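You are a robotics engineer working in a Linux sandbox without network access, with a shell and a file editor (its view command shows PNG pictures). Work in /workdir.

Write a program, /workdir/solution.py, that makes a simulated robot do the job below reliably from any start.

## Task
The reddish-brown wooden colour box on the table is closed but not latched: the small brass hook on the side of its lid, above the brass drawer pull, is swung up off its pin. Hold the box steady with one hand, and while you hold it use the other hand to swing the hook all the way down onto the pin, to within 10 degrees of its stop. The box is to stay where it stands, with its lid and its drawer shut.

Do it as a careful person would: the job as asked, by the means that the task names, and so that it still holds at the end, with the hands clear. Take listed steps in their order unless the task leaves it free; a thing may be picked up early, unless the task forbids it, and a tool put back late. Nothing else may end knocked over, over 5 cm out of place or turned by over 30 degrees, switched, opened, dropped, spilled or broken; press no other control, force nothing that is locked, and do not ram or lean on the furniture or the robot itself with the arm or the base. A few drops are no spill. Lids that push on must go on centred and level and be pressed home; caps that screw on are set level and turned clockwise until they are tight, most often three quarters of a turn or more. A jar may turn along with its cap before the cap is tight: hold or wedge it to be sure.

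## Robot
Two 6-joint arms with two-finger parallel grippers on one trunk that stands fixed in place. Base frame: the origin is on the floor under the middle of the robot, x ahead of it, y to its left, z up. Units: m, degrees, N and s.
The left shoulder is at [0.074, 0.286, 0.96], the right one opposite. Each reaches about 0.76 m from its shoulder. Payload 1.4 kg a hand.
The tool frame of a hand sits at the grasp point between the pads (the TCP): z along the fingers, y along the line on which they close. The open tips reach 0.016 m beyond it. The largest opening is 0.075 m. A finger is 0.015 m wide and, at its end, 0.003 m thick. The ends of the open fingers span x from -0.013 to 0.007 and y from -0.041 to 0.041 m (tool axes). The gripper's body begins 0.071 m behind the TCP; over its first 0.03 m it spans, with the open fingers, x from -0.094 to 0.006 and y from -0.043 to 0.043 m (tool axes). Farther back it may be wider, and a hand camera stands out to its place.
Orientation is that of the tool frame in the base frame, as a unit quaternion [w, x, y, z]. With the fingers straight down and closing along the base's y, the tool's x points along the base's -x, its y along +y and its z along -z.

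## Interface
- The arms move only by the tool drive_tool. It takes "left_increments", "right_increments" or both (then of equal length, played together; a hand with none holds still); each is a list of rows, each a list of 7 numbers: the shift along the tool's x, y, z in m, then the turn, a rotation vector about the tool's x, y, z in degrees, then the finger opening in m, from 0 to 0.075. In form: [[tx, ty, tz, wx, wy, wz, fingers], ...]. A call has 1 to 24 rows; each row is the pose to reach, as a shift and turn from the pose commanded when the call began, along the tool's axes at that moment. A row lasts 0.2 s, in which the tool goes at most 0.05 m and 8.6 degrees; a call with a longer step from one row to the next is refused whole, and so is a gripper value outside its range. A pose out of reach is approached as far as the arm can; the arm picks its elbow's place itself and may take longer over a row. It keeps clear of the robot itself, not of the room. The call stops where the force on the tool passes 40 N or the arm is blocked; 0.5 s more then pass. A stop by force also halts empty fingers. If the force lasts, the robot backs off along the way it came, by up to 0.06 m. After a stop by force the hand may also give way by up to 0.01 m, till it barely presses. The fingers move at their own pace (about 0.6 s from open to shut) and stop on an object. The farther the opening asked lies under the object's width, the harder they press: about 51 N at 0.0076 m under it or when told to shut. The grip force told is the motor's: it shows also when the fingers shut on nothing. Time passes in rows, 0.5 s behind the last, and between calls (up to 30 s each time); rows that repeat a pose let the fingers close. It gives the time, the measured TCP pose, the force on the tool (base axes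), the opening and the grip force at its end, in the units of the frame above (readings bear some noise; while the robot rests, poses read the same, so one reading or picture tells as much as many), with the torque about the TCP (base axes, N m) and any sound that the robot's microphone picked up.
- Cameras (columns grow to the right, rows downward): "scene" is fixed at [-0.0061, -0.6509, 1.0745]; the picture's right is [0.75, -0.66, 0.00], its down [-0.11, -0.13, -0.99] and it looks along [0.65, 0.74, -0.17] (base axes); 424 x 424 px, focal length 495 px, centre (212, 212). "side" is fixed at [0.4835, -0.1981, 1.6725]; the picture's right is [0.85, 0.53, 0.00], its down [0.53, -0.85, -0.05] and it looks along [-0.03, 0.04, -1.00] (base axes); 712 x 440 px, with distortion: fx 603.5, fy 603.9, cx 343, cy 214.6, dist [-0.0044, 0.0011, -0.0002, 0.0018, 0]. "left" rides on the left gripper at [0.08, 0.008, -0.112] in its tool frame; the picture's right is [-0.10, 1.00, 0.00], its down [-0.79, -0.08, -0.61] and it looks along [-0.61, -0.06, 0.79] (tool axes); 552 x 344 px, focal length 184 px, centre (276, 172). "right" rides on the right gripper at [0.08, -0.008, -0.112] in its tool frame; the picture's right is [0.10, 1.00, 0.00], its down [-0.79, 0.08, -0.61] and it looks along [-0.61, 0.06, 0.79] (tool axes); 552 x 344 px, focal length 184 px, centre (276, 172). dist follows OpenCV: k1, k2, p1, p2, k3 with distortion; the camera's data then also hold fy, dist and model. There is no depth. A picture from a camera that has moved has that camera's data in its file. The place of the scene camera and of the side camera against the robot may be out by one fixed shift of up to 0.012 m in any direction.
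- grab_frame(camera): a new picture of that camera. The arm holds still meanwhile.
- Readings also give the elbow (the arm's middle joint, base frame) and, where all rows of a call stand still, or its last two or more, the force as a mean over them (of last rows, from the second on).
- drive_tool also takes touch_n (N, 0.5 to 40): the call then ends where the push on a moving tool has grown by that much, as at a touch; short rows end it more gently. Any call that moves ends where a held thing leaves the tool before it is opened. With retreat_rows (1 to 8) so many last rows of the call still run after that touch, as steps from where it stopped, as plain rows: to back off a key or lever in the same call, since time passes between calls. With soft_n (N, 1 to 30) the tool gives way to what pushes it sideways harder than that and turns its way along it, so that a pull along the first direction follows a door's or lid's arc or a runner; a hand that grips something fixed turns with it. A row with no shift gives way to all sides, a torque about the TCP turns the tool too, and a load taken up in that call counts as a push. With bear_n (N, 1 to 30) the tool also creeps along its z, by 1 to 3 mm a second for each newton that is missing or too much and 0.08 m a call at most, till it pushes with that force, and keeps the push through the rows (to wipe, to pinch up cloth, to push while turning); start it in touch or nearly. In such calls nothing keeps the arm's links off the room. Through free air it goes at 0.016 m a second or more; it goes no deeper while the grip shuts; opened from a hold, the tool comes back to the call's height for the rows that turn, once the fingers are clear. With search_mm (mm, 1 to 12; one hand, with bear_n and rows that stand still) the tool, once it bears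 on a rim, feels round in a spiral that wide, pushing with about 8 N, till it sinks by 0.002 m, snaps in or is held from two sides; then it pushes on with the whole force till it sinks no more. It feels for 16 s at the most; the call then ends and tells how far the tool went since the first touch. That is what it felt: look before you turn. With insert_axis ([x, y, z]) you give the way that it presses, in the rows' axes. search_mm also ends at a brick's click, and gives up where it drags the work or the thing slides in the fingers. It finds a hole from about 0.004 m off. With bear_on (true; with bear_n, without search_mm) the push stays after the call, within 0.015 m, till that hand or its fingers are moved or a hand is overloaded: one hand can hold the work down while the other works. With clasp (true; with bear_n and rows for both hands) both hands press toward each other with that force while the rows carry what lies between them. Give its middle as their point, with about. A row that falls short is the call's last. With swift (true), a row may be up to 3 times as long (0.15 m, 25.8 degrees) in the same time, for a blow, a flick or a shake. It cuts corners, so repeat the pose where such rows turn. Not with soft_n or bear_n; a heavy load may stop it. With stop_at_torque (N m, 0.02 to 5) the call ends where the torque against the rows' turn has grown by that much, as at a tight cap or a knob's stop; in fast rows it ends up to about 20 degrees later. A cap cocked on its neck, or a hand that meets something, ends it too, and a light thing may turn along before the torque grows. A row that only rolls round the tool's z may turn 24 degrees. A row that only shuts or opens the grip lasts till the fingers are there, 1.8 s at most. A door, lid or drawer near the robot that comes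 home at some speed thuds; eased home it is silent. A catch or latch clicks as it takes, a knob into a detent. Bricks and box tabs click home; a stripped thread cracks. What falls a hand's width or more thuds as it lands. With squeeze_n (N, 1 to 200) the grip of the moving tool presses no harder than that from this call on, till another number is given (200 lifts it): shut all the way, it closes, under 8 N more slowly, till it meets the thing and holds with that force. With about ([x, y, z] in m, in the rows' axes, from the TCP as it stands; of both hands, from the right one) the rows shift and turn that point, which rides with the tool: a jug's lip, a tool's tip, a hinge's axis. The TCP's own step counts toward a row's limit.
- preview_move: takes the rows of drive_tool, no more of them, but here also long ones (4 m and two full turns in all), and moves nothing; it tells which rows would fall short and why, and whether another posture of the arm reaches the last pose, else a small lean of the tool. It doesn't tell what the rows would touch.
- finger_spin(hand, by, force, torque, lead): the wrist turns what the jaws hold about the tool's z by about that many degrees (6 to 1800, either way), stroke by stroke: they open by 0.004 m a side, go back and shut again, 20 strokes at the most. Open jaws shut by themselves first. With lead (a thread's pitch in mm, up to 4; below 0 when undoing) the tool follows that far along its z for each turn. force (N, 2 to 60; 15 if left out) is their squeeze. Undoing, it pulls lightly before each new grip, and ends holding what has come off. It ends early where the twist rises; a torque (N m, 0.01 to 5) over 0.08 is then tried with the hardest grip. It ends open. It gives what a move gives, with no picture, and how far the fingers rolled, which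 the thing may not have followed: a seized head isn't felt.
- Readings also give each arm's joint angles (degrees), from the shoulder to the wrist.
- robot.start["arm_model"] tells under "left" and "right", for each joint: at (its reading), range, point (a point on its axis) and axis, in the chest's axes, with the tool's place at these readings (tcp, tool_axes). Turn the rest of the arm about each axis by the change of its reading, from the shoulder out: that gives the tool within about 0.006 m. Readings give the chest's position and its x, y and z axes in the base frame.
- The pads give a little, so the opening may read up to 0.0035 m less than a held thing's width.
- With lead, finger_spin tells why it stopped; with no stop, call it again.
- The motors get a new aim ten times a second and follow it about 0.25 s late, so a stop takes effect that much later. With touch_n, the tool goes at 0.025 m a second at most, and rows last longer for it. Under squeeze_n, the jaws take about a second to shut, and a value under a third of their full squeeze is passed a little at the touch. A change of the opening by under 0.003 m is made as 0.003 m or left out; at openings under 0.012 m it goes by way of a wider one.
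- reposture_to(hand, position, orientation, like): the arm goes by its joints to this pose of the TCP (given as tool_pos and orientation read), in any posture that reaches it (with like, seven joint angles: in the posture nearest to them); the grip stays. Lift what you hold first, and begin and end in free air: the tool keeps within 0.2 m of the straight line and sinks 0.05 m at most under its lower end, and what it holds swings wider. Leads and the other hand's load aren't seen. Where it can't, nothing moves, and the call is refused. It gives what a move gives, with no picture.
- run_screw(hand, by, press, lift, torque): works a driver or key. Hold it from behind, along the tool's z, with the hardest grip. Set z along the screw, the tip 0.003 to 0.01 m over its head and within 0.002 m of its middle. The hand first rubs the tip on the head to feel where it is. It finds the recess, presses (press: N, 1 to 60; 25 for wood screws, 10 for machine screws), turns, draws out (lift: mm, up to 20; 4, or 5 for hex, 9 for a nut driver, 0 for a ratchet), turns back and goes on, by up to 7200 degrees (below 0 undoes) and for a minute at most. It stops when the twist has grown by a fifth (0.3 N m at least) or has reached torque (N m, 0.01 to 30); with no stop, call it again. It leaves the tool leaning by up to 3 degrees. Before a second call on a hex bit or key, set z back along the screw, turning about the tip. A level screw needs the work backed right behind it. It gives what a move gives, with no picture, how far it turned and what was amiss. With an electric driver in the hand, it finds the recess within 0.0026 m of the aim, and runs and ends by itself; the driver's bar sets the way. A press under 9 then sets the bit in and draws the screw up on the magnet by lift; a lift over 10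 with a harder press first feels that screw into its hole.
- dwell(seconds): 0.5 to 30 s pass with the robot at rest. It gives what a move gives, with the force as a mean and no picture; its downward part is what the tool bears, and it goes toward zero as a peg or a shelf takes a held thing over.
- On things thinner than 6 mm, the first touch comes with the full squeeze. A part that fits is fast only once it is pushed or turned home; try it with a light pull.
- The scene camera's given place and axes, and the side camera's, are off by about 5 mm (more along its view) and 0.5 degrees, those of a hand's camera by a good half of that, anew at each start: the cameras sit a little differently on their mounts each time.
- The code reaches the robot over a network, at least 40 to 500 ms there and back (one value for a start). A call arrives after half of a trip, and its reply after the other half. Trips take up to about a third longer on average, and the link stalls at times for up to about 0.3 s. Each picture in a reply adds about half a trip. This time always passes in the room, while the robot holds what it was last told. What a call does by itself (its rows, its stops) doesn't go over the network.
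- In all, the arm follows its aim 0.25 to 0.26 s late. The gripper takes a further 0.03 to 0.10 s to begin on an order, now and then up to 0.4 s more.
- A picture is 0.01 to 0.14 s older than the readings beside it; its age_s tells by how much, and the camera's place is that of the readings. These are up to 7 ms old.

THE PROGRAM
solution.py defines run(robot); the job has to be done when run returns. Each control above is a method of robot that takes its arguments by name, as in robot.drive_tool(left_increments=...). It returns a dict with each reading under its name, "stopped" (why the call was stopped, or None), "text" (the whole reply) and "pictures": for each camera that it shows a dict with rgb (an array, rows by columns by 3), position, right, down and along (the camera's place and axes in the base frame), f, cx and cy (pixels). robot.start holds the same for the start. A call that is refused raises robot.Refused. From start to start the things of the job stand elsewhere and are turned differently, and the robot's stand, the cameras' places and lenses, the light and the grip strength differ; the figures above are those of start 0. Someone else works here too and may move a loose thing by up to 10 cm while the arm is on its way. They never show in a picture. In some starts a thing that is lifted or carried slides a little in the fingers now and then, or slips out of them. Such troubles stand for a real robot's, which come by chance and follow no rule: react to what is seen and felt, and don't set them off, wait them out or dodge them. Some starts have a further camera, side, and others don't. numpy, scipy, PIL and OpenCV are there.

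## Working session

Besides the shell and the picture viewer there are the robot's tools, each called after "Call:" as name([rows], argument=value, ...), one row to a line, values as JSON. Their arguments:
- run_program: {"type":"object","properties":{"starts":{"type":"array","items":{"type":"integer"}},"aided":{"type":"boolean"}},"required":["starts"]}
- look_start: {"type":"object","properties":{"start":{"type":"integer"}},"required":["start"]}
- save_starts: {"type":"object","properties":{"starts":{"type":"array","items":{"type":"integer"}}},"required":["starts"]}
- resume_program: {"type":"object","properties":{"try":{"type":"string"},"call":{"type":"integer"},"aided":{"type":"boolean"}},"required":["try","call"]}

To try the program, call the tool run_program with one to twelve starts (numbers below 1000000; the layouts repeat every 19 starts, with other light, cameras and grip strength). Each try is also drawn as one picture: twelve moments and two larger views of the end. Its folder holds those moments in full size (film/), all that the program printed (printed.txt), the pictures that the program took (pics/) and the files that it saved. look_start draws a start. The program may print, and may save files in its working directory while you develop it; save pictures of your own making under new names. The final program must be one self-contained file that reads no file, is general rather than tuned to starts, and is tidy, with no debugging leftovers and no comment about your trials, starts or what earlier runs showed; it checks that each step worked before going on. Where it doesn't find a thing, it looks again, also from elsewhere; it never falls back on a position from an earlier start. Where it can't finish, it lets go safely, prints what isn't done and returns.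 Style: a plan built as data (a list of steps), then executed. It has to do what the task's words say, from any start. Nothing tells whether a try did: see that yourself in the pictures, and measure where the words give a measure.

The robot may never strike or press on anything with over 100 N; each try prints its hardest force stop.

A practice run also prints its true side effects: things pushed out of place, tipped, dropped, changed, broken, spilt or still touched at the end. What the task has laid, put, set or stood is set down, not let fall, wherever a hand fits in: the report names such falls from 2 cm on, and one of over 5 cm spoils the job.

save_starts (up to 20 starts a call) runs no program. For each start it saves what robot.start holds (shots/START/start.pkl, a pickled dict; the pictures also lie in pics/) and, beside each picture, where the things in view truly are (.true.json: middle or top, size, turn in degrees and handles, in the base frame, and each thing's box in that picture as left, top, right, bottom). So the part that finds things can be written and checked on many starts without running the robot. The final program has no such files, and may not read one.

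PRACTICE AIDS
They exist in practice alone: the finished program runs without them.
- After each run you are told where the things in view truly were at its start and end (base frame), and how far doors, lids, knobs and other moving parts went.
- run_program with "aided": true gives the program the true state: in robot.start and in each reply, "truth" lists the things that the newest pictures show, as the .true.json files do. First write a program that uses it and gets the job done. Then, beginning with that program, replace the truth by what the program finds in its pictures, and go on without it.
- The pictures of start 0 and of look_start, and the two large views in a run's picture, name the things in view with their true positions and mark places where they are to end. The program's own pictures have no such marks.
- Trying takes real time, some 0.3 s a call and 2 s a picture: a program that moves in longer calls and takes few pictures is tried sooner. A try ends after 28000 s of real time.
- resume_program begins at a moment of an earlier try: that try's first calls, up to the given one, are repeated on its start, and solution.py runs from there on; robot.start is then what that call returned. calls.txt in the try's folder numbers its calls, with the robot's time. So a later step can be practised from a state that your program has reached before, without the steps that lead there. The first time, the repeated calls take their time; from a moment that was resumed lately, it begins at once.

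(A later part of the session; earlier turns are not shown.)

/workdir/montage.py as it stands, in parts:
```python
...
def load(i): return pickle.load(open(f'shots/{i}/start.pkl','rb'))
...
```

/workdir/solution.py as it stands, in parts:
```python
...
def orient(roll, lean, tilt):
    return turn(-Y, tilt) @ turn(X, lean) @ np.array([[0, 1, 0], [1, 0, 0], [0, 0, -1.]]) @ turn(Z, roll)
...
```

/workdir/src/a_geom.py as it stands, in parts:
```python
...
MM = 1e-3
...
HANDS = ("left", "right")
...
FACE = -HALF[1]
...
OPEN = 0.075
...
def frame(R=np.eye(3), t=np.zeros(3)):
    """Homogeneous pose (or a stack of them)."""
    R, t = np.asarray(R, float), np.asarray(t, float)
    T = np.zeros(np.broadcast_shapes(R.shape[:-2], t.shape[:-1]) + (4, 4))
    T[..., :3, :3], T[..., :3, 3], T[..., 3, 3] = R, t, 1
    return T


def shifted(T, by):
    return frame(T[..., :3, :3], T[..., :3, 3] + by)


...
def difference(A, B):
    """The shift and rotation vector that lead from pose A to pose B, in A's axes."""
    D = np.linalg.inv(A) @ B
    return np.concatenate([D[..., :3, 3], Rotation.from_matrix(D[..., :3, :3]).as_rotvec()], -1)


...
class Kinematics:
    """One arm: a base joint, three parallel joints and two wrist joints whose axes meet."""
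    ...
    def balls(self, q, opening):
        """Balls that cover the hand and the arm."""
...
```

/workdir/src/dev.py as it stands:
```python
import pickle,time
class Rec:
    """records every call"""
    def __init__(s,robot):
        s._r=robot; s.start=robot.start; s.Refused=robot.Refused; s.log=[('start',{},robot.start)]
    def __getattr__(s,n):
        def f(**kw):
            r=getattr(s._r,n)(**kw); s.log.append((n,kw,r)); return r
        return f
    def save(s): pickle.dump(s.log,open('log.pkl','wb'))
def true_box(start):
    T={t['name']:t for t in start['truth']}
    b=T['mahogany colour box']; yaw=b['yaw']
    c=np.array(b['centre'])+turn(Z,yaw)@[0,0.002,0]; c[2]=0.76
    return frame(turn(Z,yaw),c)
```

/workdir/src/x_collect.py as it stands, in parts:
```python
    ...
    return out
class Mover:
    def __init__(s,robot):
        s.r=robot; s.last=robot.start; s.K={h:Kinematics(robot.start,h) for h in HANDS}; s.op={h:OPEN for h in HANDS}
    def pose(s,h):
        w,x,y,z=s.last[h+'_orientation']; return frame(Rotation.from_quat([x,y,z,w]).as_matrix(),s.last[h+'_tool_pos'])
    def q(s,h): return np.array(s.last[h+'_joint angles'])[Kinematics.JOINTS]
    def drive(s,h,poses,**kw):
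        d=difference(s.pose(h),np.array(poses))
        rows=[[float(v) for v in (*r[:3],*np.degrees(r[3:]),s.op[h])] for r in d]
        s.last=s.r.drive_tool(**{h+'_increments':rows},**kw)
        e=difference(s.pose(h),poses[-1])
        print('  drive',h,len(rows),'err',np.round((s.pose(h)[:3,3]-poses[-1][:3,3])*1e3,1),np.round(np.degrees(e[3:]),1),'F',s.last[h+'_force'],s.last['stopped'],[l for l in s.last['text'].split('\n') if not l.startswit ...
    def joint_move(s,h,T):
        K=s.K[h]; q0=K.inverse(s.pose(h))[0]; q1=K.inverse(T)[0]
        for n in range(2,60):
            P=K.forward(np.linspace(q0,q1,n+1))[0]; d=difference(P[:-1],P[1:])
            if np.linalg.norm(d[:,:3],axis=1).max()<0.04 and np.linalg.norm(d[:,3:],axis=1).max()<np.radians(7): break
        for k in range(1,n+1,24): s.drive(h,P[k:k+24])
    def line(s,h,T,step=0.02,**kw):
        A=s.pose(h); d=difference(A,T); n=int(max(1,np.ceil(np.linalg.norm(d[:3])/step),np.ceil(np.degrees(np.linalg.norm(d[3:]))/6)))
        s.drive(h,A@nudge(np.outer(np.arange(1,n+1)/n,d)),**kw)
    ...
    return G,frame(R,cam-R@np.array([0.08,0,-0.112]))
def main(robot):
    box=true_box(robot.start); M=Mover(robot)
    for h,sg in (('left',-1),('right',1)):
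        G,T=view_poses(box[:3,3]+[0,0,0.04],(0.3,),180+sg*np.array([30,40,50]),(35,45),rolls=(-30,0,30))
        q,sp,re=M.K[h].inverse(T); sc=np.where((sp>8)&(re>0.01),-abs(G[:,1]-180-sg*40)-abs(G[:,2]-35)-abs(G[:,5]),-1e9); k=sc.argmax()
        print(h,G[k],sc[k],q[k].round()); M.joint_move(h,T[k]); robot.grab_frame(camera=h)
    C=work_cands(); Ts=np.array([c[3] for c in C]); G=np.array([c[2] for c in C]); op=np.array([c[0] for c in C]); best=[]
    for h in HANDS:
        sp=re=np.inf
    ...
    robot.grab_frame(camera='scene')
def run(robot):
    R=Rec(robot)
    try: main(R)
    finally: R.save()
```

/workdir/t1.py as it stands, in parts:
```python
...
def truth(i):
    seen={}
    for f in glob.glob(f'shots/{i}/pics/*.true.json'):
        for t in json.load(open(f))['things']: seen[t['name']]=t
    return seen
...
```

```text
truly, parts that move: brass hook turns from 0 (shut) to 80 (open) degrees: 80 at the start, 80 to 80 on the way, 80 at the end; brass drawer pull turns from 0 (shut) to 85 (open) degrees: 0.1 at the start, 0.1 to 0.1 on the way, 0.1 at the end; colour box lid turns from 0 (shut) to 100 (open) degrees: -0 at the start, -0 to -0 on the way, -0 at the end; colour box drawer slides from 0 (shut) to 110 (open) mm: 0 at the start, 0 to 0 on the way, 0 at the end; supply drawer slides from 0 (shut) to 320 (open) mm: 0 at the start, 0 to 0 on the way, 0 at the end; right ribbon tab turns from 0 (shut) to 50 (open) degrees: -1 at the start, -1 to -1 on the way, -1 at the end
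left [  0.3 140.   35.   12.    0.    0. ] -0.0 [34. 52. 46. 40. 86. -4.]
  drive left 9 err [-1.3 -0.9  3.6] [0.1 0.1 0.1] F [-13.0, 6.9, -2.5] None []
right [  0.3 220.   35.   12.    0.    0. ] -0.0 [  7.  29.  84.  30.  68. -25.]
  drive right 10 err [-4.5  3.   3.3] [-0.2 -0.4 -0.4] F [-6.1, -0.1, -0.9] None []
work right 46.666666666666664 (0, 0, array([-90.,  36.,  20.]))
view [  0.12 -90.    15.    10.     0.     0.  ] [  1.  52.  71.  18.  33. -45.]
  drive right 6 err [ 3.8 -0.7  0.9] [-0.2  0.   0.7] F [-8.0, 1.2, -1.0] None []
  drive right 5 err [ 2.3 -0.6  4.7] [-0.   0.3  0.6] F [0.9, -0.7, 2.5] None []
  drive right 4 err [ -2.4   0.1 -18.3] [ 1.  -0.5 -1.3] F [6.1, -0.4, -1.7] None []
  drive right 12 err [-0.7  2.3 -0.9] [ 0.5 -0.4  0.3] F [-5.4, 0.8, -2.6] None []
  drive right 3 err [ 2.8  0.8 18.3] [0.8 1.5 0.5] F [4.0, -0.6, 2.3] None []
  drive right 3 err [-1.4 -0.1  1.4] [-0.1  0.2 -0.3] F [3.6, 0.1, 1.4] None []

start 5: the program ran to its end; ended at 20 s after 15 calls; force stops 0; side effects: none; picture: runs/005_start5/film.png
truly, at the start (base frame, m): mahogany colour box middle [0.716, -0.059, 0.789], turned -95.0 degrees; brass hook middle [0.641, -0.047, 0.825], turned to 80.0 degrees (shut 0.0, open 80.0); brass drawer pull middle [0.637, -0.051, 0.779], turned to 0.1 degrees (shut 0.0, open 85.0)
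truly, at the end (base frame, m): mahogany colour box middle [0.716, -0.059, 0.789], turned -95.0 degrees; brass hook middle [0.641, -0.047, 0.825], turned to 80.0 degrees (shut 0.0, open 80.0); colour box lid middle [0.718, -0.059, 0.832], turned to -0.0 degrees (shut 0.0, open 100.0); brass drawer pull middle [0.637, -0.051, 0.779], turned to 0.1 degrees (shut 0.0, open 85.0); colour box drawer middle [0.7, -0.057, 0.771], slid to 0.0 (shut 0.0, open 0.11); quill pen middle [0.884, -0.011, 0.763], turned -91.0 degrees; brown pencil stub middle [0.896, -0.017, 0.762], turned -92.0 degrees; fine red brush middle [0.909, -0.011, 0.761], turned -91.0 degrees; dip pen middle [0.925, -0.022, 0.764], turned -90.0 degrees; gilt ink stick middle [0.974, -0.096, 0.764], turned -90.0 degrees; slant palette middle [0.976, -0.017, 0.772], turned -90.0 degrees; right ribbon tab middle [0.978, -0.084, 0.763], turned to -1.0 degrees (shut 0.0, open 50.0); wooden cover middle [0.975, -0.019, 0.763], turned -90.0 degrees; slate inkstone middle [0.95, -0.235, 0.77], turned -90.0 degrees; gamboge lump middle [0.986, -0.03, 0.776], turned -90.0 degrees; natural sponge middle [0.975, 0.075, 0.779]
truly, parts that move: brass hook turns from 0 (shut) to 80 (open) degrees: 80 at the start, 80 to 80 on the way, 80 at the end; brass drawer pull turns from 0 (shut) to 85 (open) degrees: 0.1 at the start, 0.1 to 0.1 on the way, 0.1 at the end; colour box lid turns from 0 (shut) to 100 (open) degrees: -0 at the start, -0 to -0 on the way, -0 at the end; colour box drawer slides from 0 (shut) to 110 (open) mm: 0 at the start, 0 to 0 on the way, 0 at the end; right ribbon tab turns from 0 (shut) to 50 (open) degrees: -1 at the start, -1 to -1 on the way, -1 at the end; left ribbon tab turns from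 0 (shut) to 50 (open) degrees: -0 at the start, -0 to -0 on the way, -0 at the end; supply drawer slides from 0 (shut) to 320 (open) mm: 0 at the start, 0 to 0 on the way, 0 at the end
left [  0.3 140.   35.   12.    0.   30. ] -30.0 [ 31.  55.  44.  36.  90. -36.]
  drive left 12 err [-5.5  0.1  2.7] [-0.4 -0.1  0.2] F [-13.3, 8.3, -3.1] None []
right [  0.3 220.   35.   12.    0.    0. ] -0.0 [ 13.  51.  46.  43.  72. -20.]
  drive right 10 err [-53.4  40.2   5.3] [11.6 -4.1  2.4] F [-24.9, -0.4, 0.2] None []
work right 45.333333333333336 (0, 0, array([-105.,   45.,   10.]))
view [   0.15 -100.     15.     10.      0.     60.  ] [ 24.  45. 108. -41. 118.  74.]
  drive right 18 err [ 55.3 -47.5  -2.6] [ 2.  11.6 -0.5] F [-2.7, -2.0, 1.5] None []
  drive right 6 err [ 4.7  0.6 11.4] [ 0.8  1.1 -1.3] F [-0.6, -1.0, 3.2] None []
  drive right 4 err [ -6.4   0.3 -21.1] [-1.5 -0.6  0.5] F [-1.2, 0.2, -3.6] None []
  drive right 4 err [  3.4 -33.2 -21.2] [7.7 2.2 3. ] F [-8.5, -7.0, -2.7] None []
  drive right 3 err [  3.4 -32.9  29.1] [7.7 2.2 2.9] F [-8.1, -7.2, -2.4] None []
  drive right 4 err [  3.5 -32.9  59.3] [7.8 2.  2.8] F [-7.5, -6.3, -2.2] None []

start 7: the program ran to its end; ended at 26 s after 15 calls; force stops 0; side effects: colour box lid is still touched; picture: runs/005_start7/film.png
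truly, at the start (base frame, m): mahogany colour box middle [0.646, -0.045, 0.789], turned 56.0 degrees; brass hook middle [0.705, -0.092, 0.825], turned to 80.0 degrees (shut 0.0, open 80.0); colour box lid middle [0.644, -0.044, 0.832], turned to -0.0 degrees (shut 0.0, open 100.0); colour box drawer middle [0.659, -0.054, 0.771], slid to 0.0 (shut 0.0, open 0.11)
truly, at the end (base frame, m): mahogany colour box middle [0.646, -0.045, 0.789], turned 55.0 degrees; brass hook middle [0.705, -0.092, 0.825], turned to 79.9 degrees (shut 0.0, open 80.0); colour box lid middle [0.644, -0.044, 0.832], turned to -0.0 degrees (shut 0.0, open 100.0); colour box drawer middle [0.66, -0.054, 0.771], slid to 0.0001 (shut 0.0, open 0.11); brass drawer pull middle [0.711, -0.091, 0.779], turned to 0.2 degrees (shut 0.0, open 85.0); quill pen middle [0.834, -0.011, 0.763], turned -91.0 degrees; brown pencil stub middle [0.846, -0.017, 0.762], turned -92.0 degrees; fine red brush middle [0.859, -0.011, 0.761], turned -91.0 degrees; supply drawer middle [0.732, -0.35, 0.665], slid to 0.0 (shut 0.0, open 0.32); dip pen middle [0.875, -0.022, 0.764], turned -90.0 degrees; slate inkstone middle [0.9, -0.235, 0.77], turned -90.0 degrees; gilt ink stick middle [0.924, -0.097, 0.764], turned -90.0 degrees; trial card middle [0.815, -0.385, 0.761], turned -94.0 degrees; slant palette middle [0.926, -0.017, 0.772], turned -90.0 degrees; wooden cover middle [0.925, -0.019, 0.763], turned -90.0 degrees; gamboge lump middle [0.936, -0.03, 0.776], turned -90.0 degrees
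truly, parts that move: brass hook turns from 0 (shut) to 80 (open) degrees: 80 at the start, 79.9 to 80 on the way, 79.9 at the end; colour box lid turns from 0 (shut) to 100 (open) degrees: -0 at the start, -0 to -0 on the way, -0 at the end; colour box drawer slides from 0 (shut) to 110 (open) mm: 0 at the start, 0 to 0.1 on the way, 0.1 at the end; brass drawer pull turns from 0 (shut) to 85 (open) degrees: 0.1 at the start, 0.1 to 0.2 on the way, 0.2 at the end; left ribbon tab turns from 0 (shut) to 50 (open) degrees: -0 at the start, -0 to -0 on the way, -0 at the end; supply drawer slides from 0 (shut) to 320 (open) mm: 0 at the start, 0 to 0 on the way, 0 at the end
left [  0.3 140.   35.   12.    0.    0. ] -0.0 [ 27.  39.  67.  31.  81. -10.]
  drive left 9 err [-2.3 -0.9  4.3] [0.3 0.1 0.2] F [-10.3, 4.6, -1.0] None []
right [  0.3 220.   35.   12.    0.    0. ] -0.0 [ 17.  32.  79.  28.  74. -17.]
  drive right 10 err [-2.4  0.2  3.5] [-0.2 -0.1 -0.1] F [1.5, 0.6, 1.4] None []
work right -1000000000.0 (0, 0, array([-180.,   45.,  -40.]))
view [ 1.2e-01 -1.3e+02  1.5e+01  1.0e+01  3.5e+01 -3.0e+01] [  8.  77.  41. -22.  27. -45.]
  drive right 12 err [1.6 2.5 4.4] [-0.2  0.3  0.4] F [6.2, 1.2, 0.2] None []
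  drive right 5 err [ 0.8 -0.2  2. ] [-0.   0.2  0. ] F [-4.6, 0.3, 3.0] None []
  drive right 4 err [ -0.7  -0.2 -25.4] [ 0.6 -0.6 -1.7] F [-3.1, 0.7, -3.9] None []
  drive right 22 err [187.8  85.3  11. ] [-59.3  -0.3   5.9] F [-3.2, 1.4, 12.6] None []
  drive right 10 err [-158.2  -25.2  -28.2] [-58.2  -1.2   3.5] F [2.1, -0.6, 16.7] None []
  drive right 10 err [-158.4  -25.2    1.6] [-58.2  -1.1   3.4] F [0.7, -0.8, 16.9] None []

start 8: the program crashed; ended at 20 s after 10 calls; force stops 0; side effects: none; picture: runs/005_start8/film.png
truly, at the start (base frame, m): mahogany colour box middle [0.675, -0.114, 0.789], turned -89.0 degrees; brass hook middle [0.599, -0.111, 0.825], turned to 80.0 degrees (shut 0.0, open 80.0); brass drawer pull middle [0.596, -0.115, 0.779], turned to 0.1 degrees (shut 0.0, open 85.0); colour box lid middle [0.677, -0.114, 0.832], turned to -0.0 degrees (shut 0.0, open 100.0); colour box drawer middle [0.659, -0.114, 0.771], slid to 0.0 (shut 0.0, open 0.11)
truly, at the end (base frame, m): mahogany colour box middle [0.675, -0.114, 0.789], turned -89.0 degrees; brass hook middle [0.599, -0.111, 0.825], turned to 80.0 degrees (shut 0.0, open 80.0); colour box lid middle [0.677, -0.114, 0.832], turned to -0.0 degrees (shut 0.0, open 100.0); brass drawer pull middle [0.596, -0.115, 0.779], turned to 0.1 degrees (shut 0.0, open 85.0); colour box drawer middle [0.659, -0.114, 0.771], slid to 0.0 (shut 0.0, open 0.11); quill pen middle [0.834, -0.011, 0.763], turned -91.0 degrees; brown pencil stub middle [0.846, -0.017, 0.762], turned -92.0 degrees; fine red brush middle [0.859, -0.011, 0.761], turned -91.0 degrees; dip pen middle [0.875, -0.022, 0.764], turned -90.0 degrees; supply drawer middle [0.732, -0.35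, 0.665], slid to 0.0 (shut 0.0, open 0.32); slate inkstone middle [0.9, -0.235, 0.77], turned -90.0 degrees; trial card middle [0.815, -0.385, 0.761], turned -94.0 degrees; gilt ink stick middle [0.924, -0.097, 0.764], turned -90.0 degrees; right ribbon tab middle [0.928, -0.084, 0.763], turned to -1.0 degrees (shut 0.0, open 50.0); slant palette middle [0.926, -0.017, 0.772], turned -90.0 degrees; wooden cover middle [0.925, -0.019, 0.763], turned -90.0 degrees
truly, parts that move: brass hook turns from 0 (shut) to 80 (open) degrees: 80 at the start, 80 to 80 on the way, 80 at the end; brass drawer pull turns from 0 (shut) to 85 (open) degrees: 0.1 at the start, 0.1 to 0.1 on the way, 0.1 at the end; colour box lid turns from 0 (shut) to 100 (open) degrees: -0 at the start, -0 to -0 on the way, -0 at the end; colour box drawer slides from 0 (shut) to 110 (open) mm: 0 at the start, 0 to 0 on the way, 0 at the end; right ribbon tab turns from 0 (shut) to 50 (open) degrees: -1 at the start, -1 to -1 on the way, -1 at the end; left ribbon tab turns from 0 (shut) to 50 (open) degrees: -0 at the start, -0 to -0 on the way, -0 at the end; supply drawer slides from 0 (shut) to 320 (open) mm: 0 at the start, 0 to 0 on the way, 0 at the end
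left [  0.3 140.   35.   12.    0.   30. ] -30.0 [ 39.  54.  46.  36.  95. -30.]
  drive left 12 err [-3.7 -0.2  3.8] [-0.4 -0.1  0.2] F [-11.4, 8.6, -2.9] None []
right [  0.3 220.   35.   12.    0.    0. ] -0.0 [  8.  36.  71.  34.  69. -25.]
  drive right 10 err [-50.9  41.9   3. ] [11.9 -3.5 -0. ] F [-7.1, 5.1, 6.0] None []
work right 48.666666666666664 (0, 0, array([90., 36., 10.]))
view [   0.15 -100.     15.     10.      0.     60.  ] [ 15.  38. 125. -53. 104.  68.]
  drive right 17 err [ 51.4 -49.5  10.6] [ 3.7 11.8  1.5] F [1.6, -1.5, 2.7] None []
  drive right 6 err [ 0.6 -1.6 -0.3] [-0.5  0.7 -0.1] F [0.3, -0.4, 2.7] None []
  drive right 5 err [ -3.4   0.5 -13.8] [-0.9 -0.5  0.1] F [0.7, 0.3, -3.2] None []
  drive right 24 err [  5.6 -39.5 -28.8] [  -9.4   25.3 -108.1] F [-0.8, -2.3, 1.4] None []
Traceback (most recent call last):
  File "solution.py", line 256, in run
    try: main(R)
         ~~~~^^^
  File "solution.py", line 249, in main
    M.joint_move(h,lifted(W([-0.004,-0.012,0.04]))); robot.grab_frame(camera=h)
    ~~~~~~~~~~~~^^^^^^^^^^^^^^^^^^^^^^^^^^^^^^^^^^^
  File "solution.py", line 214, in joint_move
    for k in range(1,n+1,24): s.drive(h,P[k:k+24])
                              ~~~~~~~^^^^^^^^^^^^^
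  File "solution.py", line 206, in drive
    s.last=s.r.drive_tool(**{h+'_increments':rows},**kw)
           ~~~~~~~~~~~~~~^^^^^^^^^^^^^^^^^^^^^^^^^^^^^^^
  File "solution.py", line 171, in f
    r=getattr(s._r,n)(**kw); s.log.append((n,kw,r)); return r
Refused: row 1 steps farther than a row can; nothing moved

start 10: the program ran to its end; ended at 22 s after 15 calls; force stops 0; side effects: none; picture: runs/005_start10/film.png
truly, at the start (base frame, m): mahogany colour box middle [0.61, 0.097, 0.789], turned -4.0 degrees; brass hook middle [0.601, 0.022, 0.825], turned to 80.0 degrees (shut 0.0, open 80.0); colour box lid middle [0.61, 0.099, 0.832], turned to -0.0 degrees (shut 0.0, open 100.0); colour box drawer middle [0.609, 0.081, 0.771], slid to 0.0 (shut 0.0, open 0.11); brass drawer pull middle [0.605, 0.018, 0.779], turned to 0.1 degrees (shut 0.0, open 85.0)
truly, at the end (base frame, m): mahogany colour box middle [0.61, 0.097, 0.789], turned -4.0 degrees; brass hook middle [0.601, 0.022, 0.825], turned to 80.0 degrees (shut 0.0, open 80.0); brass drawer pull middle [0.605, 0.018, 0.779], turned to 0.1 degrees (shut 0.0, open 85.0); colour box lid middle [0.61, 0.099, 0.832], turned to -0.0 degrees (shut 0.0, open 100.0); colour box drawer middle [0.609, 0.081, 0.771], slid to 0.0 (shut 0.0, open 0.11); quill pen middle [0.834, -0.011, 0.763], turned -91.0 degrees; brown pencil stub middle [0.846, -0.017, 0.762], turned -92.0 degrees; fine red brush middle [0.859, -0.011, 0.761], turned -91.0 degrees; dip pen middle [0.875, -0.022, 0.764], turned -90.0 degrees; slant palette middle [0.926, -0.017, 0.772], turned -90.0 degrees; wooden cover middle [0.925, -0.019, 0.763], turned -90.0 degrees; natural sponge middle [0.925, 0.075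, 0.779]; cut glass dish middle [0.925, 0.077, 0.774], turned -90.0 degrees; left ribbon tab middle [0.931, 0.045, 0.765], turned to -0.0 degrees (shut 0.0, open 50.0); gamboge lump middle [0.936, -0.03, 0.776], turned -90.0 degrees; gilt ink stick middle [0.924, -0.097, 0.764], turned -90.0 degrees
truly, parts that move: brass hook turns from 0 (shut) to 80 (open) degrees: 80 at the start, 80 to 80 on the way, 80 at the end; colour box lid turns from 0 (shut) to 100 (open) degrees: -0 at the start, -0 to -0 on the way, -0 at the end; colour box drawer slides from 0 (shut) to 110 (open) mm: 0 at the start, 0 to 0 on the way, 0 at the end; brass drawer pull turns from 0 (shut) to 85 (open) degrees: 0.1 at the start, 0.1 to 0.1 on the way, 0.1 at the end; pen drawer slides from 0 (shut) to 320 (open) mm: 0 at the start, 0 to 0 on the way, 0 at the end; left ribbon tab turns from 0 (shut) to 50 (open) degrees: -0 at the start, -0 to -0 on the way, -0 at the end
left [  0.3 140.   35.   12.    0.    0. ] -0.0 [ 11.  22.  94.  25.  71. -22.]
  drive left 10 err [-0.9 -0.4  5.4] [ 0.5  0.2 -0.1] F [4.3, 0.0, 2.5] None []
right [  0.3 220.   35.   12.    0.    0. ] -0.0 [34. 39. 68. 30. 86. -4.]
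  drive right 9 err [-1.6 -4.7  1.3] [-0.5 -0.3 -0.7] F [-5.7, -4.3, -0.9] None []
work right 44.333333333333336 (0, 0, array([-90.,  45.,  30.]))
view [   0.12 -100.     15.     10.      0.      0.  ] [ 23.  63.  53.  12.  43. -30.]
  drive right 7 err [0.5 6.4 0.5] [0.2 0.  0.6] F [-15.4, -4.8, -2.5] None []
  drive right 5 err [ 2.1  1.9 -7.6] [0.4 0.2 0.2] F [10.5, 4.1, -0.4] None []
  drive right 5 err [-1.2 -0.5  5. ] [0.2 0.4 0.4] F [5.4, 2.3, -0.7] None []
  drive right 10 err [-1.9  0.5 -4.8] [-0.3 -1.1 -0.4] F [11.7, 4.7, 0.5] None []
  drive right 3 err [-0.6 -0.7 -2.2] [-0.5 -0.3 -0.3] F [8.9, 2.3, 0.2] None []
  drive right 2 err [ 4.1  0.2 14.7] [0.5 1.7 0.7] F [4.0, 1.6, 0.9] None []

start 11: the program crashed; ended at 18 s after 10 calls; force stops 0; side effects: colour box lid is still touched; picture: runs/005_start11/film.png
truly, at the start (base frame, m): mahogany colour box middle [0.54, -0.087, 0.789], turned 80.0 degrees; brass hook middle [0.613, -0.104, 0.825], turned to 80.0 degrees (shut 0.0, open 80.0); colour box lid middle [0.538, -0.086, 0.832], turned to -0.0 degrees (shut 0.0, open 100.0); colour box drawer middle [0.556, -0.089, 0.771], slid to 0.0 (shut 0.0, open 0.11); brass drawer pull middle [0.618, -0.101, 0.779], turned to 0.1 degrees (shut 0.0, open 85.0)
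truly, at the end (base frame, m): mahogany colour box middle [0.54, -0.087, 0.789], turned 80.0 degrees; brass hook middle [0.613, -0.105, 0.825], turned to 80.0 degrees (shut 0.0, open 80.0); colour box lid middle [0.537, -0.087, 0.832], turned to -0.0 degrees (shut 0.0, open 100.0); colour box drawer middle [0.555, -0.09, 0.771], slid to 0.0 (shut 0.0, open 0.11); brass drawer pull middle [0.618, -0.101, 0.779], turned to 0.2 degrees (shut 0.0, open 85.0); quill pen middle [0.784, -0.061, 0.763], turned -91.0 degrees; brown pencil stub middle [0.796, -0.067, 0.762], turned -92.0 degrees; fine red brush middle [0.809, -0.061, 0.761], turned -91.0 degrees; dip pen middle [0.825, -0.072, 0.764], turned -90.0 degrees; slant palette middle [0.876, -0.067, 0.772], turned -90.0 degrees; wooden cover middle [0.875, -0.069, 0.763], turned -90.0 degrees; gilt ink stick middle [0.874, -0.147, 0.764], turned -90.0 degrees; natural sponge middle [0.875, 0.025, 0.779]; cut glass dish middle [0.875, 0.027, 0.774], turned -90.0 degrees; slate inkstone middle [0.85, -0.285, 0.77], turned -90.0 degrees; supply drawer middle [0.682, -0.4, 0.665], slid to 0.0 (shut 0.0, open 0.32)
truly, parts that move: brass hook turns from 0 (shut) to 80 (open) degrees: 80 at the start, 80 to 80 on the way, 80 at the end; colour box lid turns from 0 (shut) to 100 (open) degrees: -0 at the start, -0 to -0 on the way, -0 at the end; colour box drawer slides from 0 (shut) to 110 (open) mm: 0 at the start, 0 to 0 on the way, 0 at the end; brass drawer pull turns from 0 (shut) to 85 (open) degrees: 0.1 at the start, 0.1 to 0.2 on the way, 0.2 at the end; supply drawer slides from 0 (shut) to 320 (open) mm: 0 at the start, 0 to 0 on the way, 0 at the end
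left [  0.3 140.   35.   12.    0.    0. ] -0.0 [38. 23. 92. 21. 89. -1.]
  drive left 9 err [-0.9 -2.2  7.4] [0.1 0.6 0. ] F [-0.5, -1.8, 3.0] None []
right [  0.3 220.   35.   12.    0.    0. ] -0.0 [ 15.   7. 113.  20.  73. -19.]
  drive right 9 err [ 1.7 -0.1 -2. ] [-0.2 -0.7 -0.4] F [5.2, 0.1, 0.3] None []
work right -1000000000.0 (0, 0, array([-180.,   45.,  -40.]))
view [ 1.2e-01 -1.4e+02  1.5e+01  1.0e+01  3.5e+01 -3.0e+01] [  6.  59.  77. -30.  11. -54.]
  drive right 13 err [-4.1  3.7  9.5] [-0.1  0.8  1. ] F [-3.4, 0.5, 2.0] None []
  drive right 5 err [-1.8 -0.7 -1.9] [ 0.5 -0.2 -0.9] F [-7.9, -0.5, 1.0] None []
  drive right 5 err [  1.4  -1.3 -15. ] [ 0.1 -0.  -0.6] F [8.1, 1.5, -2.6] None []
  drive right 24 err [155.7 104.2  55. ] [-57.9  -1.5  -0.2] F [-4.9, 1.6, 15.5] None []
Traceback (most recent call last):
  File "solution.py", line 256, in run
    try: main(R)
         ~~~~^^^
  File "solution.py", line 249, in main
    M.joint_move(h,lifted(W([-0.004,-0.012,0.04]))); robot.grab_frame(camera=h)
    ~~~~~~~~~~~~^^^^^^^^^^^^^^^^^^^^^^^^^^^^^^^^^^^
  File "solution.py", line 214, in joint_move
    for k in range(1,n+1,24): s.drive(h,P[k:k+24])
                              ~~~~~~~^^^^^^^^^^^^^
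  File "solution.py", line 206, in drive
    s.last=s.r.drive_tool(**{h+'_increments':rows},**kw)
           ~~~~~~~~~~~~~~^^^^^^^^^^^^^^^^^^^^^^^^^^^^^^^
  File "solution.py", line 171, in f
    r=getattr(s._r,n)(**kw); s.log.append((n,kw,r)); return r
Refused: row 1 steps farther than a row can; nothing moved

start 12: the program ran to its end; ended at 18 s after 15 calls; force stops 0; side effects: none; picture: runs/005_start12/film.png
truly, at the start (base frame, m): mahogany colour box middle [0.624, -0.024, 0.789], turned 9.0 degrees; brass hook middle [0.632, -0.099, 0.825], turned to 80.0 degrees (shut 0.0, open 80.0); colour box lid middle [0.624, -0.022, 0.832], turned to -0.0 degrees (shut 0.0, open 100.0); brass drawer pull middle [0.637, -0.103, 0.779], turned to 0.1 degrees (shut 0.0, open 85.0); colour box drawer middle [0.627, -0.04, 0.771], slid to 0.0 (shut 0.0, open 0.11)
truly, at the end (base frame, m): mahogany colour box middle [0.624, -0.024, 0.789], turned 9.0 degrees; brass hook middle [0.632, -0.099, 0.825], turned to 80.0 degrees (shut 0.0, open 80.0); brass drawer pull middle [0.637, -0.103, 0.779], turned to 0.1 degrees (shut 0.0, open 85.0); colour box lid middle [0.624, -0.022, 0.832], turned to -0.0 degrees (shut 0.0, open 100.0); colour box drawer middle [0.627, -0.04, 0.771], slid to 0.0 (shut 0.0, open 0.11); quill pen middle [0.784, 0.039, 0.763], turned -91.0 degrees; brown pencil stub middle [0.796, 0.033, 0.762], turned -92.0 degrees; slate inkstone middle [0.85, -0.185, 0.77], turned -90.0 degrees; fine red brush middle [0.809, 0.039, 0.761], turned -91.0 degrees; dip pen middle [0.825, 0.028, 0.764], turned -90.0 degrees; gilt ink stick middle [0.874, -0.047, 0.764], turned -90.0 degrees; trial card middle [0.765, -0.335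, 0.761], turned -94.0 degrees; right ribbon tab middle [0.878, -0.034, 0.763], turned to -1.0 degrees (shut 0.0, open 50.0); slant palette middle [0.876, 0.033, 0.772], turned -90.0 degrees; wooden cover middle [0.875, 0.031, 0.763], turned -90.0 degrees; natural sponge middle [0.875, 0.125, 0.779]
truly, parts that move: brass hook turns from 0 (shut) to 80 (open) degrees: 80 at the start, 80 to 80 on the way, 80 at the end; colour box lid turns from 0 (shut) to 100 (open) degrees: -0 at the start, -0 to -0 on the way, -0 at the end; brass drawer pull turns from 0 (shut) to 85 (open) degrees: 0.1 at the start, 0.1 to 0.1 on the way, 0.1 at the end; colour box drawer slides from 0 (shut) to 110 (open) mm: 0 at the start, 0 to 0 on the way, 0 at the end; right ribbon tab turns from 0 (shut) to 50 (open) degrees: -1 at the start, -1 to -1 on the way, -1 at the end; supply drawer slides from 0 (shut) to 320 (open) mm: 0 at the start, 0 to 0 on the way, 0 at the end
left [  0.3 140.   35.   12.    0.    0. ] -0.0 [ 25.  32.  79.  27.  80. -11.]
  drive left 10 err [-3.7 -0.3  3.7] [0.2 0.1 0. ] F [-5.9, 1.3, -0.3] None []
right [  0.3 220.   35.   12.    0.    0. ] -0.0 [ 20.  29.  84.  26.  77. -15.]
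  drive right 9 err [-4.4 -0.6  0.2] [ 0.1 -0.5 -0.1] F [-5.7, -1.2, -0.7] None []
work right 42.666666666666664 (0, 0, array([-90.,  36.,  40.]))
view [   0.12 -110.     15.     10.      0.      0.  ] [ 10.  69.  39.  36.  32. -48.]
  drive right 7 err [ 2.1  3.  -7.8] [ 0.3 -0.5 -0.8] F [-0.3, 0.6, 0.2] None []
  drive right 2 err [ 9.3  0.6 24.5] [-1.6  1.4  3.7] F [4.6, -0.2, 0.1] None []
  drive right 1 err [ -7.7  -1.7 -20.3] [ 1.7 -1.3 -3.4] F [-3.8, -0.4, -0.1] None []
  drive right 8 err [-1.2  2.4 -8.8] [ 0.5  0.2 -0. ] F [8.7, 0.7, 0.0] None []
  drive right 3 err [ 3.7  0.1 24. ] [0.1 1.6 1.2] F [-3.0, 0.1, 1.6] None []
  drive right 3 err [ 0.2 -1.1  0.5] [-0.1  0.1  0.2] F [-0.7, -0.8, 1.3] None []

start 14: the program ran to its end; ended at 18 s after 15 calls; force stops 0; side effects: none; picture: runs/005_start14/film.png
truly, at the start (base frame, m): mahogany colour box middle [0.57, 0.065, 0.789], turned 169.0 degrees; brass hook middle [0.589, 0.138, 0.825], turned to 80.0 degrees (shut 0.0, open 80.0); colour box lid middle [0.57, 0.063, 0.832], turned to -0.0 degrees (shut 0.0, open 100.0); brass drawer pull middle [0.585, 0.143, 0.779], turned to 0.1 degrees (shut 0.0, open 85.0); colour box drawer middle [0.573, 0.081, 0.771], slid to 0.0 (shut 0.0, open 0.11)
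truly, at the end (base frame, m): mahogany colour box middle [0.57, 0.065, 0.789], turned 169.0 degrees; brass hook middle [0.589, 0.138, 0.825], turned to 80.0 degrees (shut 0.0, open 80.0); brass drawer pull middle [0.585, 0.143, 0.779], turned to 0.1 degrees (shut 0.0, open 85.0); colour box lid middle [0.57, 0.063, 0.832], turned to -0.0 degrees (shut 0.0, open 100.0); colour box drawer middle [0.573, 0.081, 0.771], slid to 0.0 (shut 0.0, open 0.11); watercolour block middle [0.782, 0.285, 0.765], turned -87.0 degrees; quill pen middle [0.784, -0.011, 0.763], turned -91.0 degrees; pen drawer middle [0.682, 0.35, 0.665], slid to 0.0 (shut 0.0, open 0.32); brown pencil stub middle [0.796, -0.017, 0.762], turned -92.0 degrees; fine red brush middle [0.809, -0.011, 0.761], turned -91.0 degrees; dip pen middle [0.825, -0.022, 0.764], turned -90.0 degrees; natural sponge middle [0.875, 0.075, 0.779]; cut glass dish middle [0.875, 0.077, 0.774], turned -90.0 degrees; left ribbon tab middle [0.881, 0.045, 0.765], turned to -0.0 degrees (shut 0.0, open 50.0); slant palette middle [0.876, -0.017, 0.772], turned -90.0 degrees; eraser middle [0.895, 0.3, 0.766], turned -78.0 degrees
truly, parts that move: brass hook turns from 0 (shut) to 80 (open) degrees: 80 at the start, 80 to 80 on the way, 80 at the end; colour box lid turns from 0 (shut) to 100 (open) degrees: -0 at the start, -0 to -0 on the way, -0 at the end; brass drawer pull turns from 0 (shut) to 85 (open) degrees: 0.1 at the start, 0.1 to 0.1 on the way, 0.1 at the end; colour box drawer slides from 0 (shut) to 110 (open) mm: 0 at the start, 0 to 0 on the way, 0 at the end; pen drawer slides from 0 (shut) to 320 (open) mm: 0 at the start, 0 to 0 on the way, 0 at the end; left ribbon tab turns from 0 (shut) to 50 (open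) degrees: -0 at the start, -0 to -0 on the way, -0 at the end
left [  0.3 140.   35.   12.    0.    0. ] -0.0 [ 17.  15. 103.  21.  75. -17.]
  drive left 9 err [ 1.2 -1.2  5.1] [ 0.6  0.5 -0.1] F [-0.2, -0.5, 1.7] None []
right [  0.3 220.   35.   12.    0.    0. ] -0.0 [33. 26. 88. 23. 86. -5.]
  drive right 9 err [-1.1  0.9  5. ] [-0.2  0.6 -0.1] F [-2.3, 0.2, 0.8] None []
work left 40.666666666666664 (0, 0, array([ 90.,  36., -30.]))
view [  0.12 -80.    15.    10.     0.     0.  ] [  5.  67.  38.  65.  25. -80.]
  drive left 10 err [-1.5 -0.1 -1.2] [-0.1 -0.2 -0.3] F [-11.5, -0.6, -0.9] None []
  drive left 2 err [-1.3 -1.  -9.5] [-0.9 -0.2  1. ] F [14.5, 0.5, -1.1] None []
  drive left 3 err [-0.1  0.3  4.4] [ 0.5  0.3 -0.7] F [-1.9, 0.1, -1.6] None []
  drive left 10 err [-1.4 -0.9 -8.7] [-0.7 -1.2  0.7] F [5.8, -0.7, 0.6] None []
  drive left 3 err [ 1. -0.  2.] [-0.   0.1  0. ] F [-1.6, 0.1, -0.5] None []
  drive left 2 err [2.3 0.5 6.4] [ 0.2  1.  -0.5] F [11.1, 0.6, 0.2] None []

start 16: the program ran to its end; ended at 22 s after 15 calls; force stops 0; side effects: none; picture: runs/005_start16/film.png
truly, at the start (base frame, m): mahogany colour box middle [0.635, 0.079, 0.789], turned -112.0 degrees; brass hook middle [0.567, 0.112, 0.825], turned to 80.0 degrees (shut 0.0, open 80.0); brass drawer pull middle [0.562, 0.109, 0.779], turned to 0.1 degrees (shut 0.0, open 85.0); colour box lid middle [0.637, 0.078, 0.832], turned to -0.0 degrees (shut 0.0, open 100.0); colour box drawer middle [0.62, 0.085, 0.771], slid to 0.0 (shut 0.0, open 0.11)
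truly, at the end (base frame, m): mahogany colour box middle [0.635, 0.079, 0.789], turned -112.0 degrees; brass hook middle [0.567, 0.112, 0.825], turned to 80.0 degrees (shut 0.0, open 80.0); brass drawer pull middle [0.562, 0.109, 0.779], turned to 0.1 degrees (shut 0.0, open 85.0); colour box lid middle [0.637, 0.078, 0.832], turned to -0.0 degrees (shut 0.0, open 100.0); colour box drawer middle [0.62, 0.085, 0.771], slid to 0.0 (shut 0.0, open 0.11); quill pen middle [0.884, 0.039, 0.763], turned -91.0 degrees; brown pencil stub middle [0.896, 0.033, 0.762], turned -92.0 degrees; fine red brush middle [0.909, 0.039, 0.761], turned -91.0 degrees; dip pen middle [0.925, 0.028, 0.764], turned -90.0 degrees; watercolour block middle [0.882, 0.335, 0.765], turned -87.0 degrees; pen drawer middle [0.782, 0.4, 0.665], slid to 0.0 (shut 0.0, open 0.32); natural sponge middle [0.975, 0.125, 0.779]; cut glass dish middle [0.975, 0.128, 0.774], turned -90.0 degrees; slant palette middle [0.976, 0.033, 0.772], turned -90.0 degrees
truly, parts that move: brass hook turns from 0 (shut) to 80 (open) degrees: 80 at the start, 80 to 80 on the way, 80 at the end; brass drawer pull turns from 0 (shut) to 85 (open) degrees: 0.1 at the start, 0.1 to 0.1 on the way, 0.1 at the end; colour box lid turns from 0 (shut) to 100 (open) degrees: -0 at the start, -0 to -0 on the way, -0 at the end; colour box drawer slides from 0 (shut) to 110 (open) mm: 0 at the start, 0 to 0 on the way, 0 at the end; pen drawer slides from 0 (shut) to 320 (open) mm: 0 at the start, 0 to 0 on the way, 0 at the end; left ribbon tab turns from 0 (shut) to 50 (open) degrees: -0 at the start, -0 to -0 on the way, -0 at the end
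left [  0.3 140.   35.   12.    0.    0. ] -0.0 [ 13.  28.  85.  28.  72. -21.]
  drive left 9 err [-1.6  0.1  4.5] [0.3 0.  0.2] F [-7.6, 1.5, -1.4] None []
right [  0.3 220.   35.   12.    0.    0. ] -0.0 [31. 42. 63. 33. 84. -7.]
  drive right 9 err [-4.  -1.   3.1] [-0.2 -0.2 -0.4] F [3.3, 3.2, 0.6] None []
work left 48.666666666666664 (0, 0, array([-90.,  36.,  10.]))
view [   0.12 -100.     15.     10.    -35.      0.  ] [ 22.  37. 108. -32. 116.  -5.]
  drive left 8 err [ 3.  -0.7  1.7] [-0.7  0.3  0. ] F [0.4, 0.6, 2.2] None []
  drive left 5 err [-0.2  2.   0.1] [ 0.1  0.1 -0.1] F [0.0, 0.1, 1.6] None []
  drive left 4 err [ -2.5   0.5 -16.6] [-0.  -1.2 -0.8] F [-0.6, 1.4, -3.1] None []
  drive left 15 err [32.  29.4 12.9] [ 6.8 -6.6  4.1] F [9.3, 2.9, -3.0] None []
  drive left 4 err [-32.1 -17.7   1.3] [-5.   4.5 -2.7] F [3.4, -1.6, 0.9] None []
  drive left 3 err [ -6.7 -15.2   3.8] [-0.1  2.7 -1.6] F [-2.5, 0.0, 1.4] None []
```

```bash
cd /workdir
cat > t2.py <<'E'
import pickle,sys
exec(open('src/a_geom.py').read())
for i in (5,8,16):
    L=pickle.load(open(f'runs/005_start{i}/log.pkl','rb')); s=L[0][2]; K={h:Kinematics(s,h) for h in HANDS}
    for n,kw,r in L:
        if n!='drive_tool': continue
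        B={h:K[h].balls(np.array(r[h+'_joint angles'])[Kinematics.JOINTS],r[h+'_gripper_width']) for h in HANDS}
        a,b=B['left'],B['right']; G=np.linalg.norm(a[:,None,:3]-b[None,:,:3],axis=-1)-a[:,None,3]-b[None,:,3]
        k=np.unravel_index(G.argmin(),G.shape)
        print(i,list(kw)[0],round(G.min()*1e3),[int(x) for x in k],[x for x in r if not x.startswith(('left_','right_','chest')) and x not in('time','stopped','text','pictures','truth')])
print(L[-3][2]['text'])
E
python3 t2.py
```

```text
5 left_increments 119 [23, 22] ["left joints allow a turn about the tool's z of"]
5 right_increments -4 [14, 5] ["right joints allow a turn about the tool's z of"]
5 right_increments -20 [7, 21] ["right joints allow a turn about the tool's z of"]
5 right_increments 12 [8, 3] ["right joints allow a turn about the tool's z of"]
5 right_increments -10 [11, 3] ["right joints allow a turn about the tool's z of"]
5 right_increments -20 [11, 13] ['right hand out of reach, approached as far as the arm can', "right joints allow a turn about the tool's z of"]
5 right_increments -19 [11, 13] ['right hand out of reach, approached as far as the arm can', "right joints allow a turn about the tool's z of"]
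5 right_increments -19 [11, 13] ['right hand out of reach, approached as far as the arm can', "right joints allow a turn about the tool's z of"]
8 left_increments 83 [23, 22] ["left joints allow a turn about the tool's z of"]
8 right_increments -16 [14, 5] ["right joints allow a turn about the tool's z of"]
8 right_increments -1 [8, 21] ["right joints allow a turn about the tool's z of"]
8 right_increments 28 [10, 3] ["right joints allow a turn about the tool's z of"]
8 right_increments -6 [11, 3] ["right joints allow a turn about the tool's z of"]
8 right_increments -16 [11, 13] ['right hand out of reach, approached as far as the arm can', "right joints allow a turn about the tool's z of"]
16 left_increments 169 [10, 5] ["left joints allow a turn about the tool's z of"]
16 right_increments 6 [11, 5] ["right joints allow a turn about the tool's z of"]
16 left_increments 16 [14, 5] ["left joints allow a turn about the tool's z of"]
16 left_increments 30 [22, 4] ["left joints allow a turn about the tool's z of"]
16 left_increments 15 [14, 5] ["left joints allow a turn about the tool's z of"]
16 left_increments -12 [15, 5] ["left joints allow a turn about the tool's z of"]
16 left_increments -2 [15, 3] ["left joints allow a turn about the tool's z of"]
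16 left_increments -3 [15, 2] ["left joints allow a turn about the tool's z of"]
time: 21.2
left_tool_pos: [0.5384, 0.0971, 0.8578]
left_orientation: [0.313, 0.781, 0.534, 0.089]
left_force: [-2.5, 0.0, 1.4]
left_torque: [0.03, 0.06, -0.06]
left_gripper_width: 0.0
left_gripper_force: 42.6
left_joint angles: [24.9, 31.7, 0.0, 102.6, 8.8, 81.0, -83.4]
left_elbow: [0.2039, 0.2329, 1.185]
right_tool_pos: [0.5494, 0.0009, 0.946]
right_orientation: [0.339, -0.321, 0.876, 0.122]
right_force: [-3.6, -3.0, 0.3]
right_torque: [-0.12, 0.1, 0.04]
right_gripper_width: 0.075
right_gripper_force: 0.0
right_joint angles: [30.3, 41.5, 0.0, 63.2, 33.6, 83.5, -7.5]
right_elbow: [0.2281, -0.202, 1.1581]
left joints allow a turn about the tool's z of: [30.0, -10.0]
chest position: [-0.0, 0.0, 0.96]
chest axes: [[1.0, 0.0, 0.0], [0.0, 1.0, 0.0], [0.0, 0.0, 1.0]]
```

```bash
cd /workdir; python3 - <<'E'
s=open('src/x_collect.py').read()
open('src/x_base.py','w').write(s[:s.index('def main(robot)')].replace("        print('  drive'","        if s.verbose: print('  drive'").replace("class Mover:\n","class Mover:\n    verbose=False\n")+s[s.index('def run(robot)'):])
E
cat > src/x_id.py <<'E'
def main(robot):
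    box=true_box(robot.start); M=Mover(robot); h='right'; K=M.K[h]
    g=(90,36,10) if box[0,1]>0.9 else (-90,36,20)
    T=box@frame(orient(*g),[0,FACE-0.04,0.075])
    M.op[h]=0; M.joint_move(h,shifted(T,[0,0,0.05]))
    x,y,z,w=Rotation.from_matrix(T[:3,:3]).as_quat()
    M.last=robot.reposture_to(hand=h,position=T[:3,3].tolist(),orientation=[w,x,y,z])
    cmd=T; rec=[]
    def step(d,n=1,pic=False):
        nonlocal cmd
        new=shifted(cmd,box[:3,:3]@np.array(d)*MM); e=difference(cmd,new)
        M.last=robot.drive_tool(**{h+'_increments':[[*map(float,e[:3]*k/n),0,0,0,0] for k in range(1,n+1)]}); cmd=new
        rec.append((cmd,M.last))
        if pic: robot.grab_frame(camera=h)
    step([0,0,0],pic=True)
    for k in range(3): M.last=robot.dwell(seconds=1); rec.append((cmd,M.last))
    for ax in (Z,X,-Y):
        for sg,n in ((1,5),(-1,10),(1,5)):
            for k in range(n): step(ax*sg*4,pic=(k%5==4))
    M.last=robot.dwell(seconds=3); rec.append((cmd,M.last))
    pickle.dump(rec,open('rec.pkl','wb'))
E
cat src/a_geom.py src/dev.py src/x_base.py src/x_id.py > solution.py
```

```text
(no output)
```

Call:
run_program(starts=[8,4], aided=true)

```text
start 8: the program ran to its end; ended at 64 s after 80 calls; force stops 0; side effects: none; picture: runs/006_start8/film.png
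truly, at the start (base frame, m): mahogany colour box middle [0.675, -0.114, 0.789], turned -89.0 degrees; brass hook middle [0.599, -0.111, 0.825], turned to 80.0 degrees (shut 0.0, open 80.0); brass drawer pull middle [0.596, -0.115, 0.779], turned to 0.1 degrees (shut 0.0, open 85.0); colour box lid middle [0.677, -0.114, 0.832], turned to -0.0 degrees (shut 0.0, open 100.0); colour box drawer middle [0.659, -0.114, 0.771], slid to 0.0 (shut 0.0, open 0.11)
truly, at the end (base frame, m): mahogany colour box middle [0.675, -0.114, 0.789], turned -89.0 degrees; brass hook middle [0.599, -0.111, 0.825], turned to 80.0 degrees (shut 0.0, open 80.0); brass drawer pull middle [0.596, -0.115, 0.779], turned to 0.1 degrees (shut 0.0, open 85.0); colour box drawer middle [0.659, -0.114, 0.771], slid to 0.0 (shut 0.0, open 0.11); colour box lid middle [0.677, -0.114, 0.832], turned to -0.0 degrees (shut 0.0, open 100.0); quill pen middle [0.834, -0.011, 0.763], turned -91.0 degrees; brown pencil stub middle [0.846, -0.017, 0.762], turned -92.0 degrees; fine red brush middle [0.859, -0.011, 0.761], turned -91.0 degrees; supply drawer middle [0.732, -0.35, 0.665], slid to 0.0 (shut 0.0, open 0.32); dip pen middle [0.875, -0.022, 0.764], turned -90.0 degrees; slate inkstone middle [0.9, -0.235, 0.77], turned -90.0 degrees; gilt ink stick middle [0.924, -0.097, 0.764], turned -90.0 degrees; trial card middle [0.815, -0.385, 0.761], turned -94.0 degrees; right ribbon tab middle [0.928, -0.084, 0.763], turned to -1.0 degrees (shut 0.0, open 50.0); slant palette middle [0.926, -0.017, 0.772], turned -90.0 degrees; wooden cover middle [0.925, -0.019, 0.763], turned -90.0 degrees
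truly, parts that move: brass hook turns from 0 (shut) to 80 (open) degrees: 80 at the start, 80 to 80 on the way, 80 at the end; brass drawer pull turns from 0 (shut) to 85 (open) degrees: 0.1 at the start, 0.1 to 0.1 on the way, 0.1 at the end; colour box lid turns from 0 (shut) to 100 (open) degrees: -0 at the start, -0 to -0 on the way, -0 at the end; colour box drawer slides from 0 (shut) to 110 (open) mm: 0 at the start, 0 to 0 on the way, 0 at the end; supply drawer slides from 0 (shut) to 320 (open) mm: 0 at the start, 0 to 0 on the way, 0 at the end; right ribbon tab turns from 0 (shut) to 50 (open) degrees: -1 at the start, -1 to -1 on the way, -1 at the end

start 4: the program ran to its end; ended at 70 s after 80 calls; force stops 0; side effects: none; picture: runs/006_start4/film.png
truly, at the start (base frame, m): mahogany colour box middle [0.644, -0.122, 0.789], turned -22.0 degrees; brass hook middle [0.611, -0.19, 0.825], turned to 80.0 degrees (shut 0.0, open 80.0); brass drawer pull middle [0.614, -0.195, 0.779], turned to 0.1 degrees (shut 0.0, open 85.0); colour box lid middle [0.645, -0.12, 0.832], turned to -0.0 degrees (shut 0.0, open 100.0); colour box drawer middle [0.638, -0.137, 0.771], slid to 0.0 (shut 0.0, open 0.11)
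truly, at the end (base frame, m): mahogany colour box middle [0.644, -0.122, 0.789], turned -22.0 degrees; brass hook middle [0.611, -0.19, 0.825], turned to 80.0 degrees (shut 0.0, open 80.0); brass drawer pull middle [0.614, -0.195, 0.779], turned to 0.1 degrees (shut 0.0, open 85.0); colour box lid middle [0.645, -0.12, 0.832], turned to -0.0 degrees (shut 0.0, open 100.0); colour box drawer middle [0.638, -0.137, 0.771], slid to 0.0 (shut 0.0, open 0.11); supply drawer middle [0.782, -0.35, 0.665], slid to 0.0 (shut 0.0, open 0.32); trial card middle [0.865, -0.385, 0.761], turned -94.0 degrees; slate inkstone middle [0.95, -0.235, 0.77], turned -90.0 degrees; quill pen middle [0.884, -0.011, 0.763], turned -91.0 degrees; brown pencil stub middle [0.896, -0.017, 0.762], turned -92.0 degrees; fine red brush middle [0.909, -0.011, 0.761], turned -91.0 degrees; dip pen middle [0.925, -0.022, 0.764], turned -90.0 degrees; gilt ink stick middle [0.974, -0.097, 0.764], turned -90.0 degrees; right ribbon tab middle [0.978, -0.084, 0.763], turned to -1.0 degrees (shut 0.0, open 50.0); slant palette middle [0.976, -0.017, 0.772], turned -90.0 degrees; wooden cover middle [0.975, -0.019, 0.763], turned -90.0 degrees
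truly, parts that move: brass hook turns from 0 (shut) to 80 (open) degrees: 80 at the start, 80 to 80 on the way, 80 at the end; brass drawer pull turns from 0 (shut) to 85 (open) degrees: 0.1 at the start, 0.1 to 0.1 on the way, 0.1 at the end; colour box lid turns from 0 (shut) to 100 (open) degrees: -0 at the start, -0 to -0 on the way, -0 at the end; colour box drawer slides from 0 (shut) to 110 (open) mm: 0 at the start, 0 to 0 on the way, 0 at the end; supply drawer slides from 0 (shut) to 320 (open) mm: 0 at the start, 0 to 0 on the way, 0 at the end; right ribbon tab turns from 0 (shut) to 50 (open) degrees: -1 at the start, -1 to -1 on the way, -1 at the end
```

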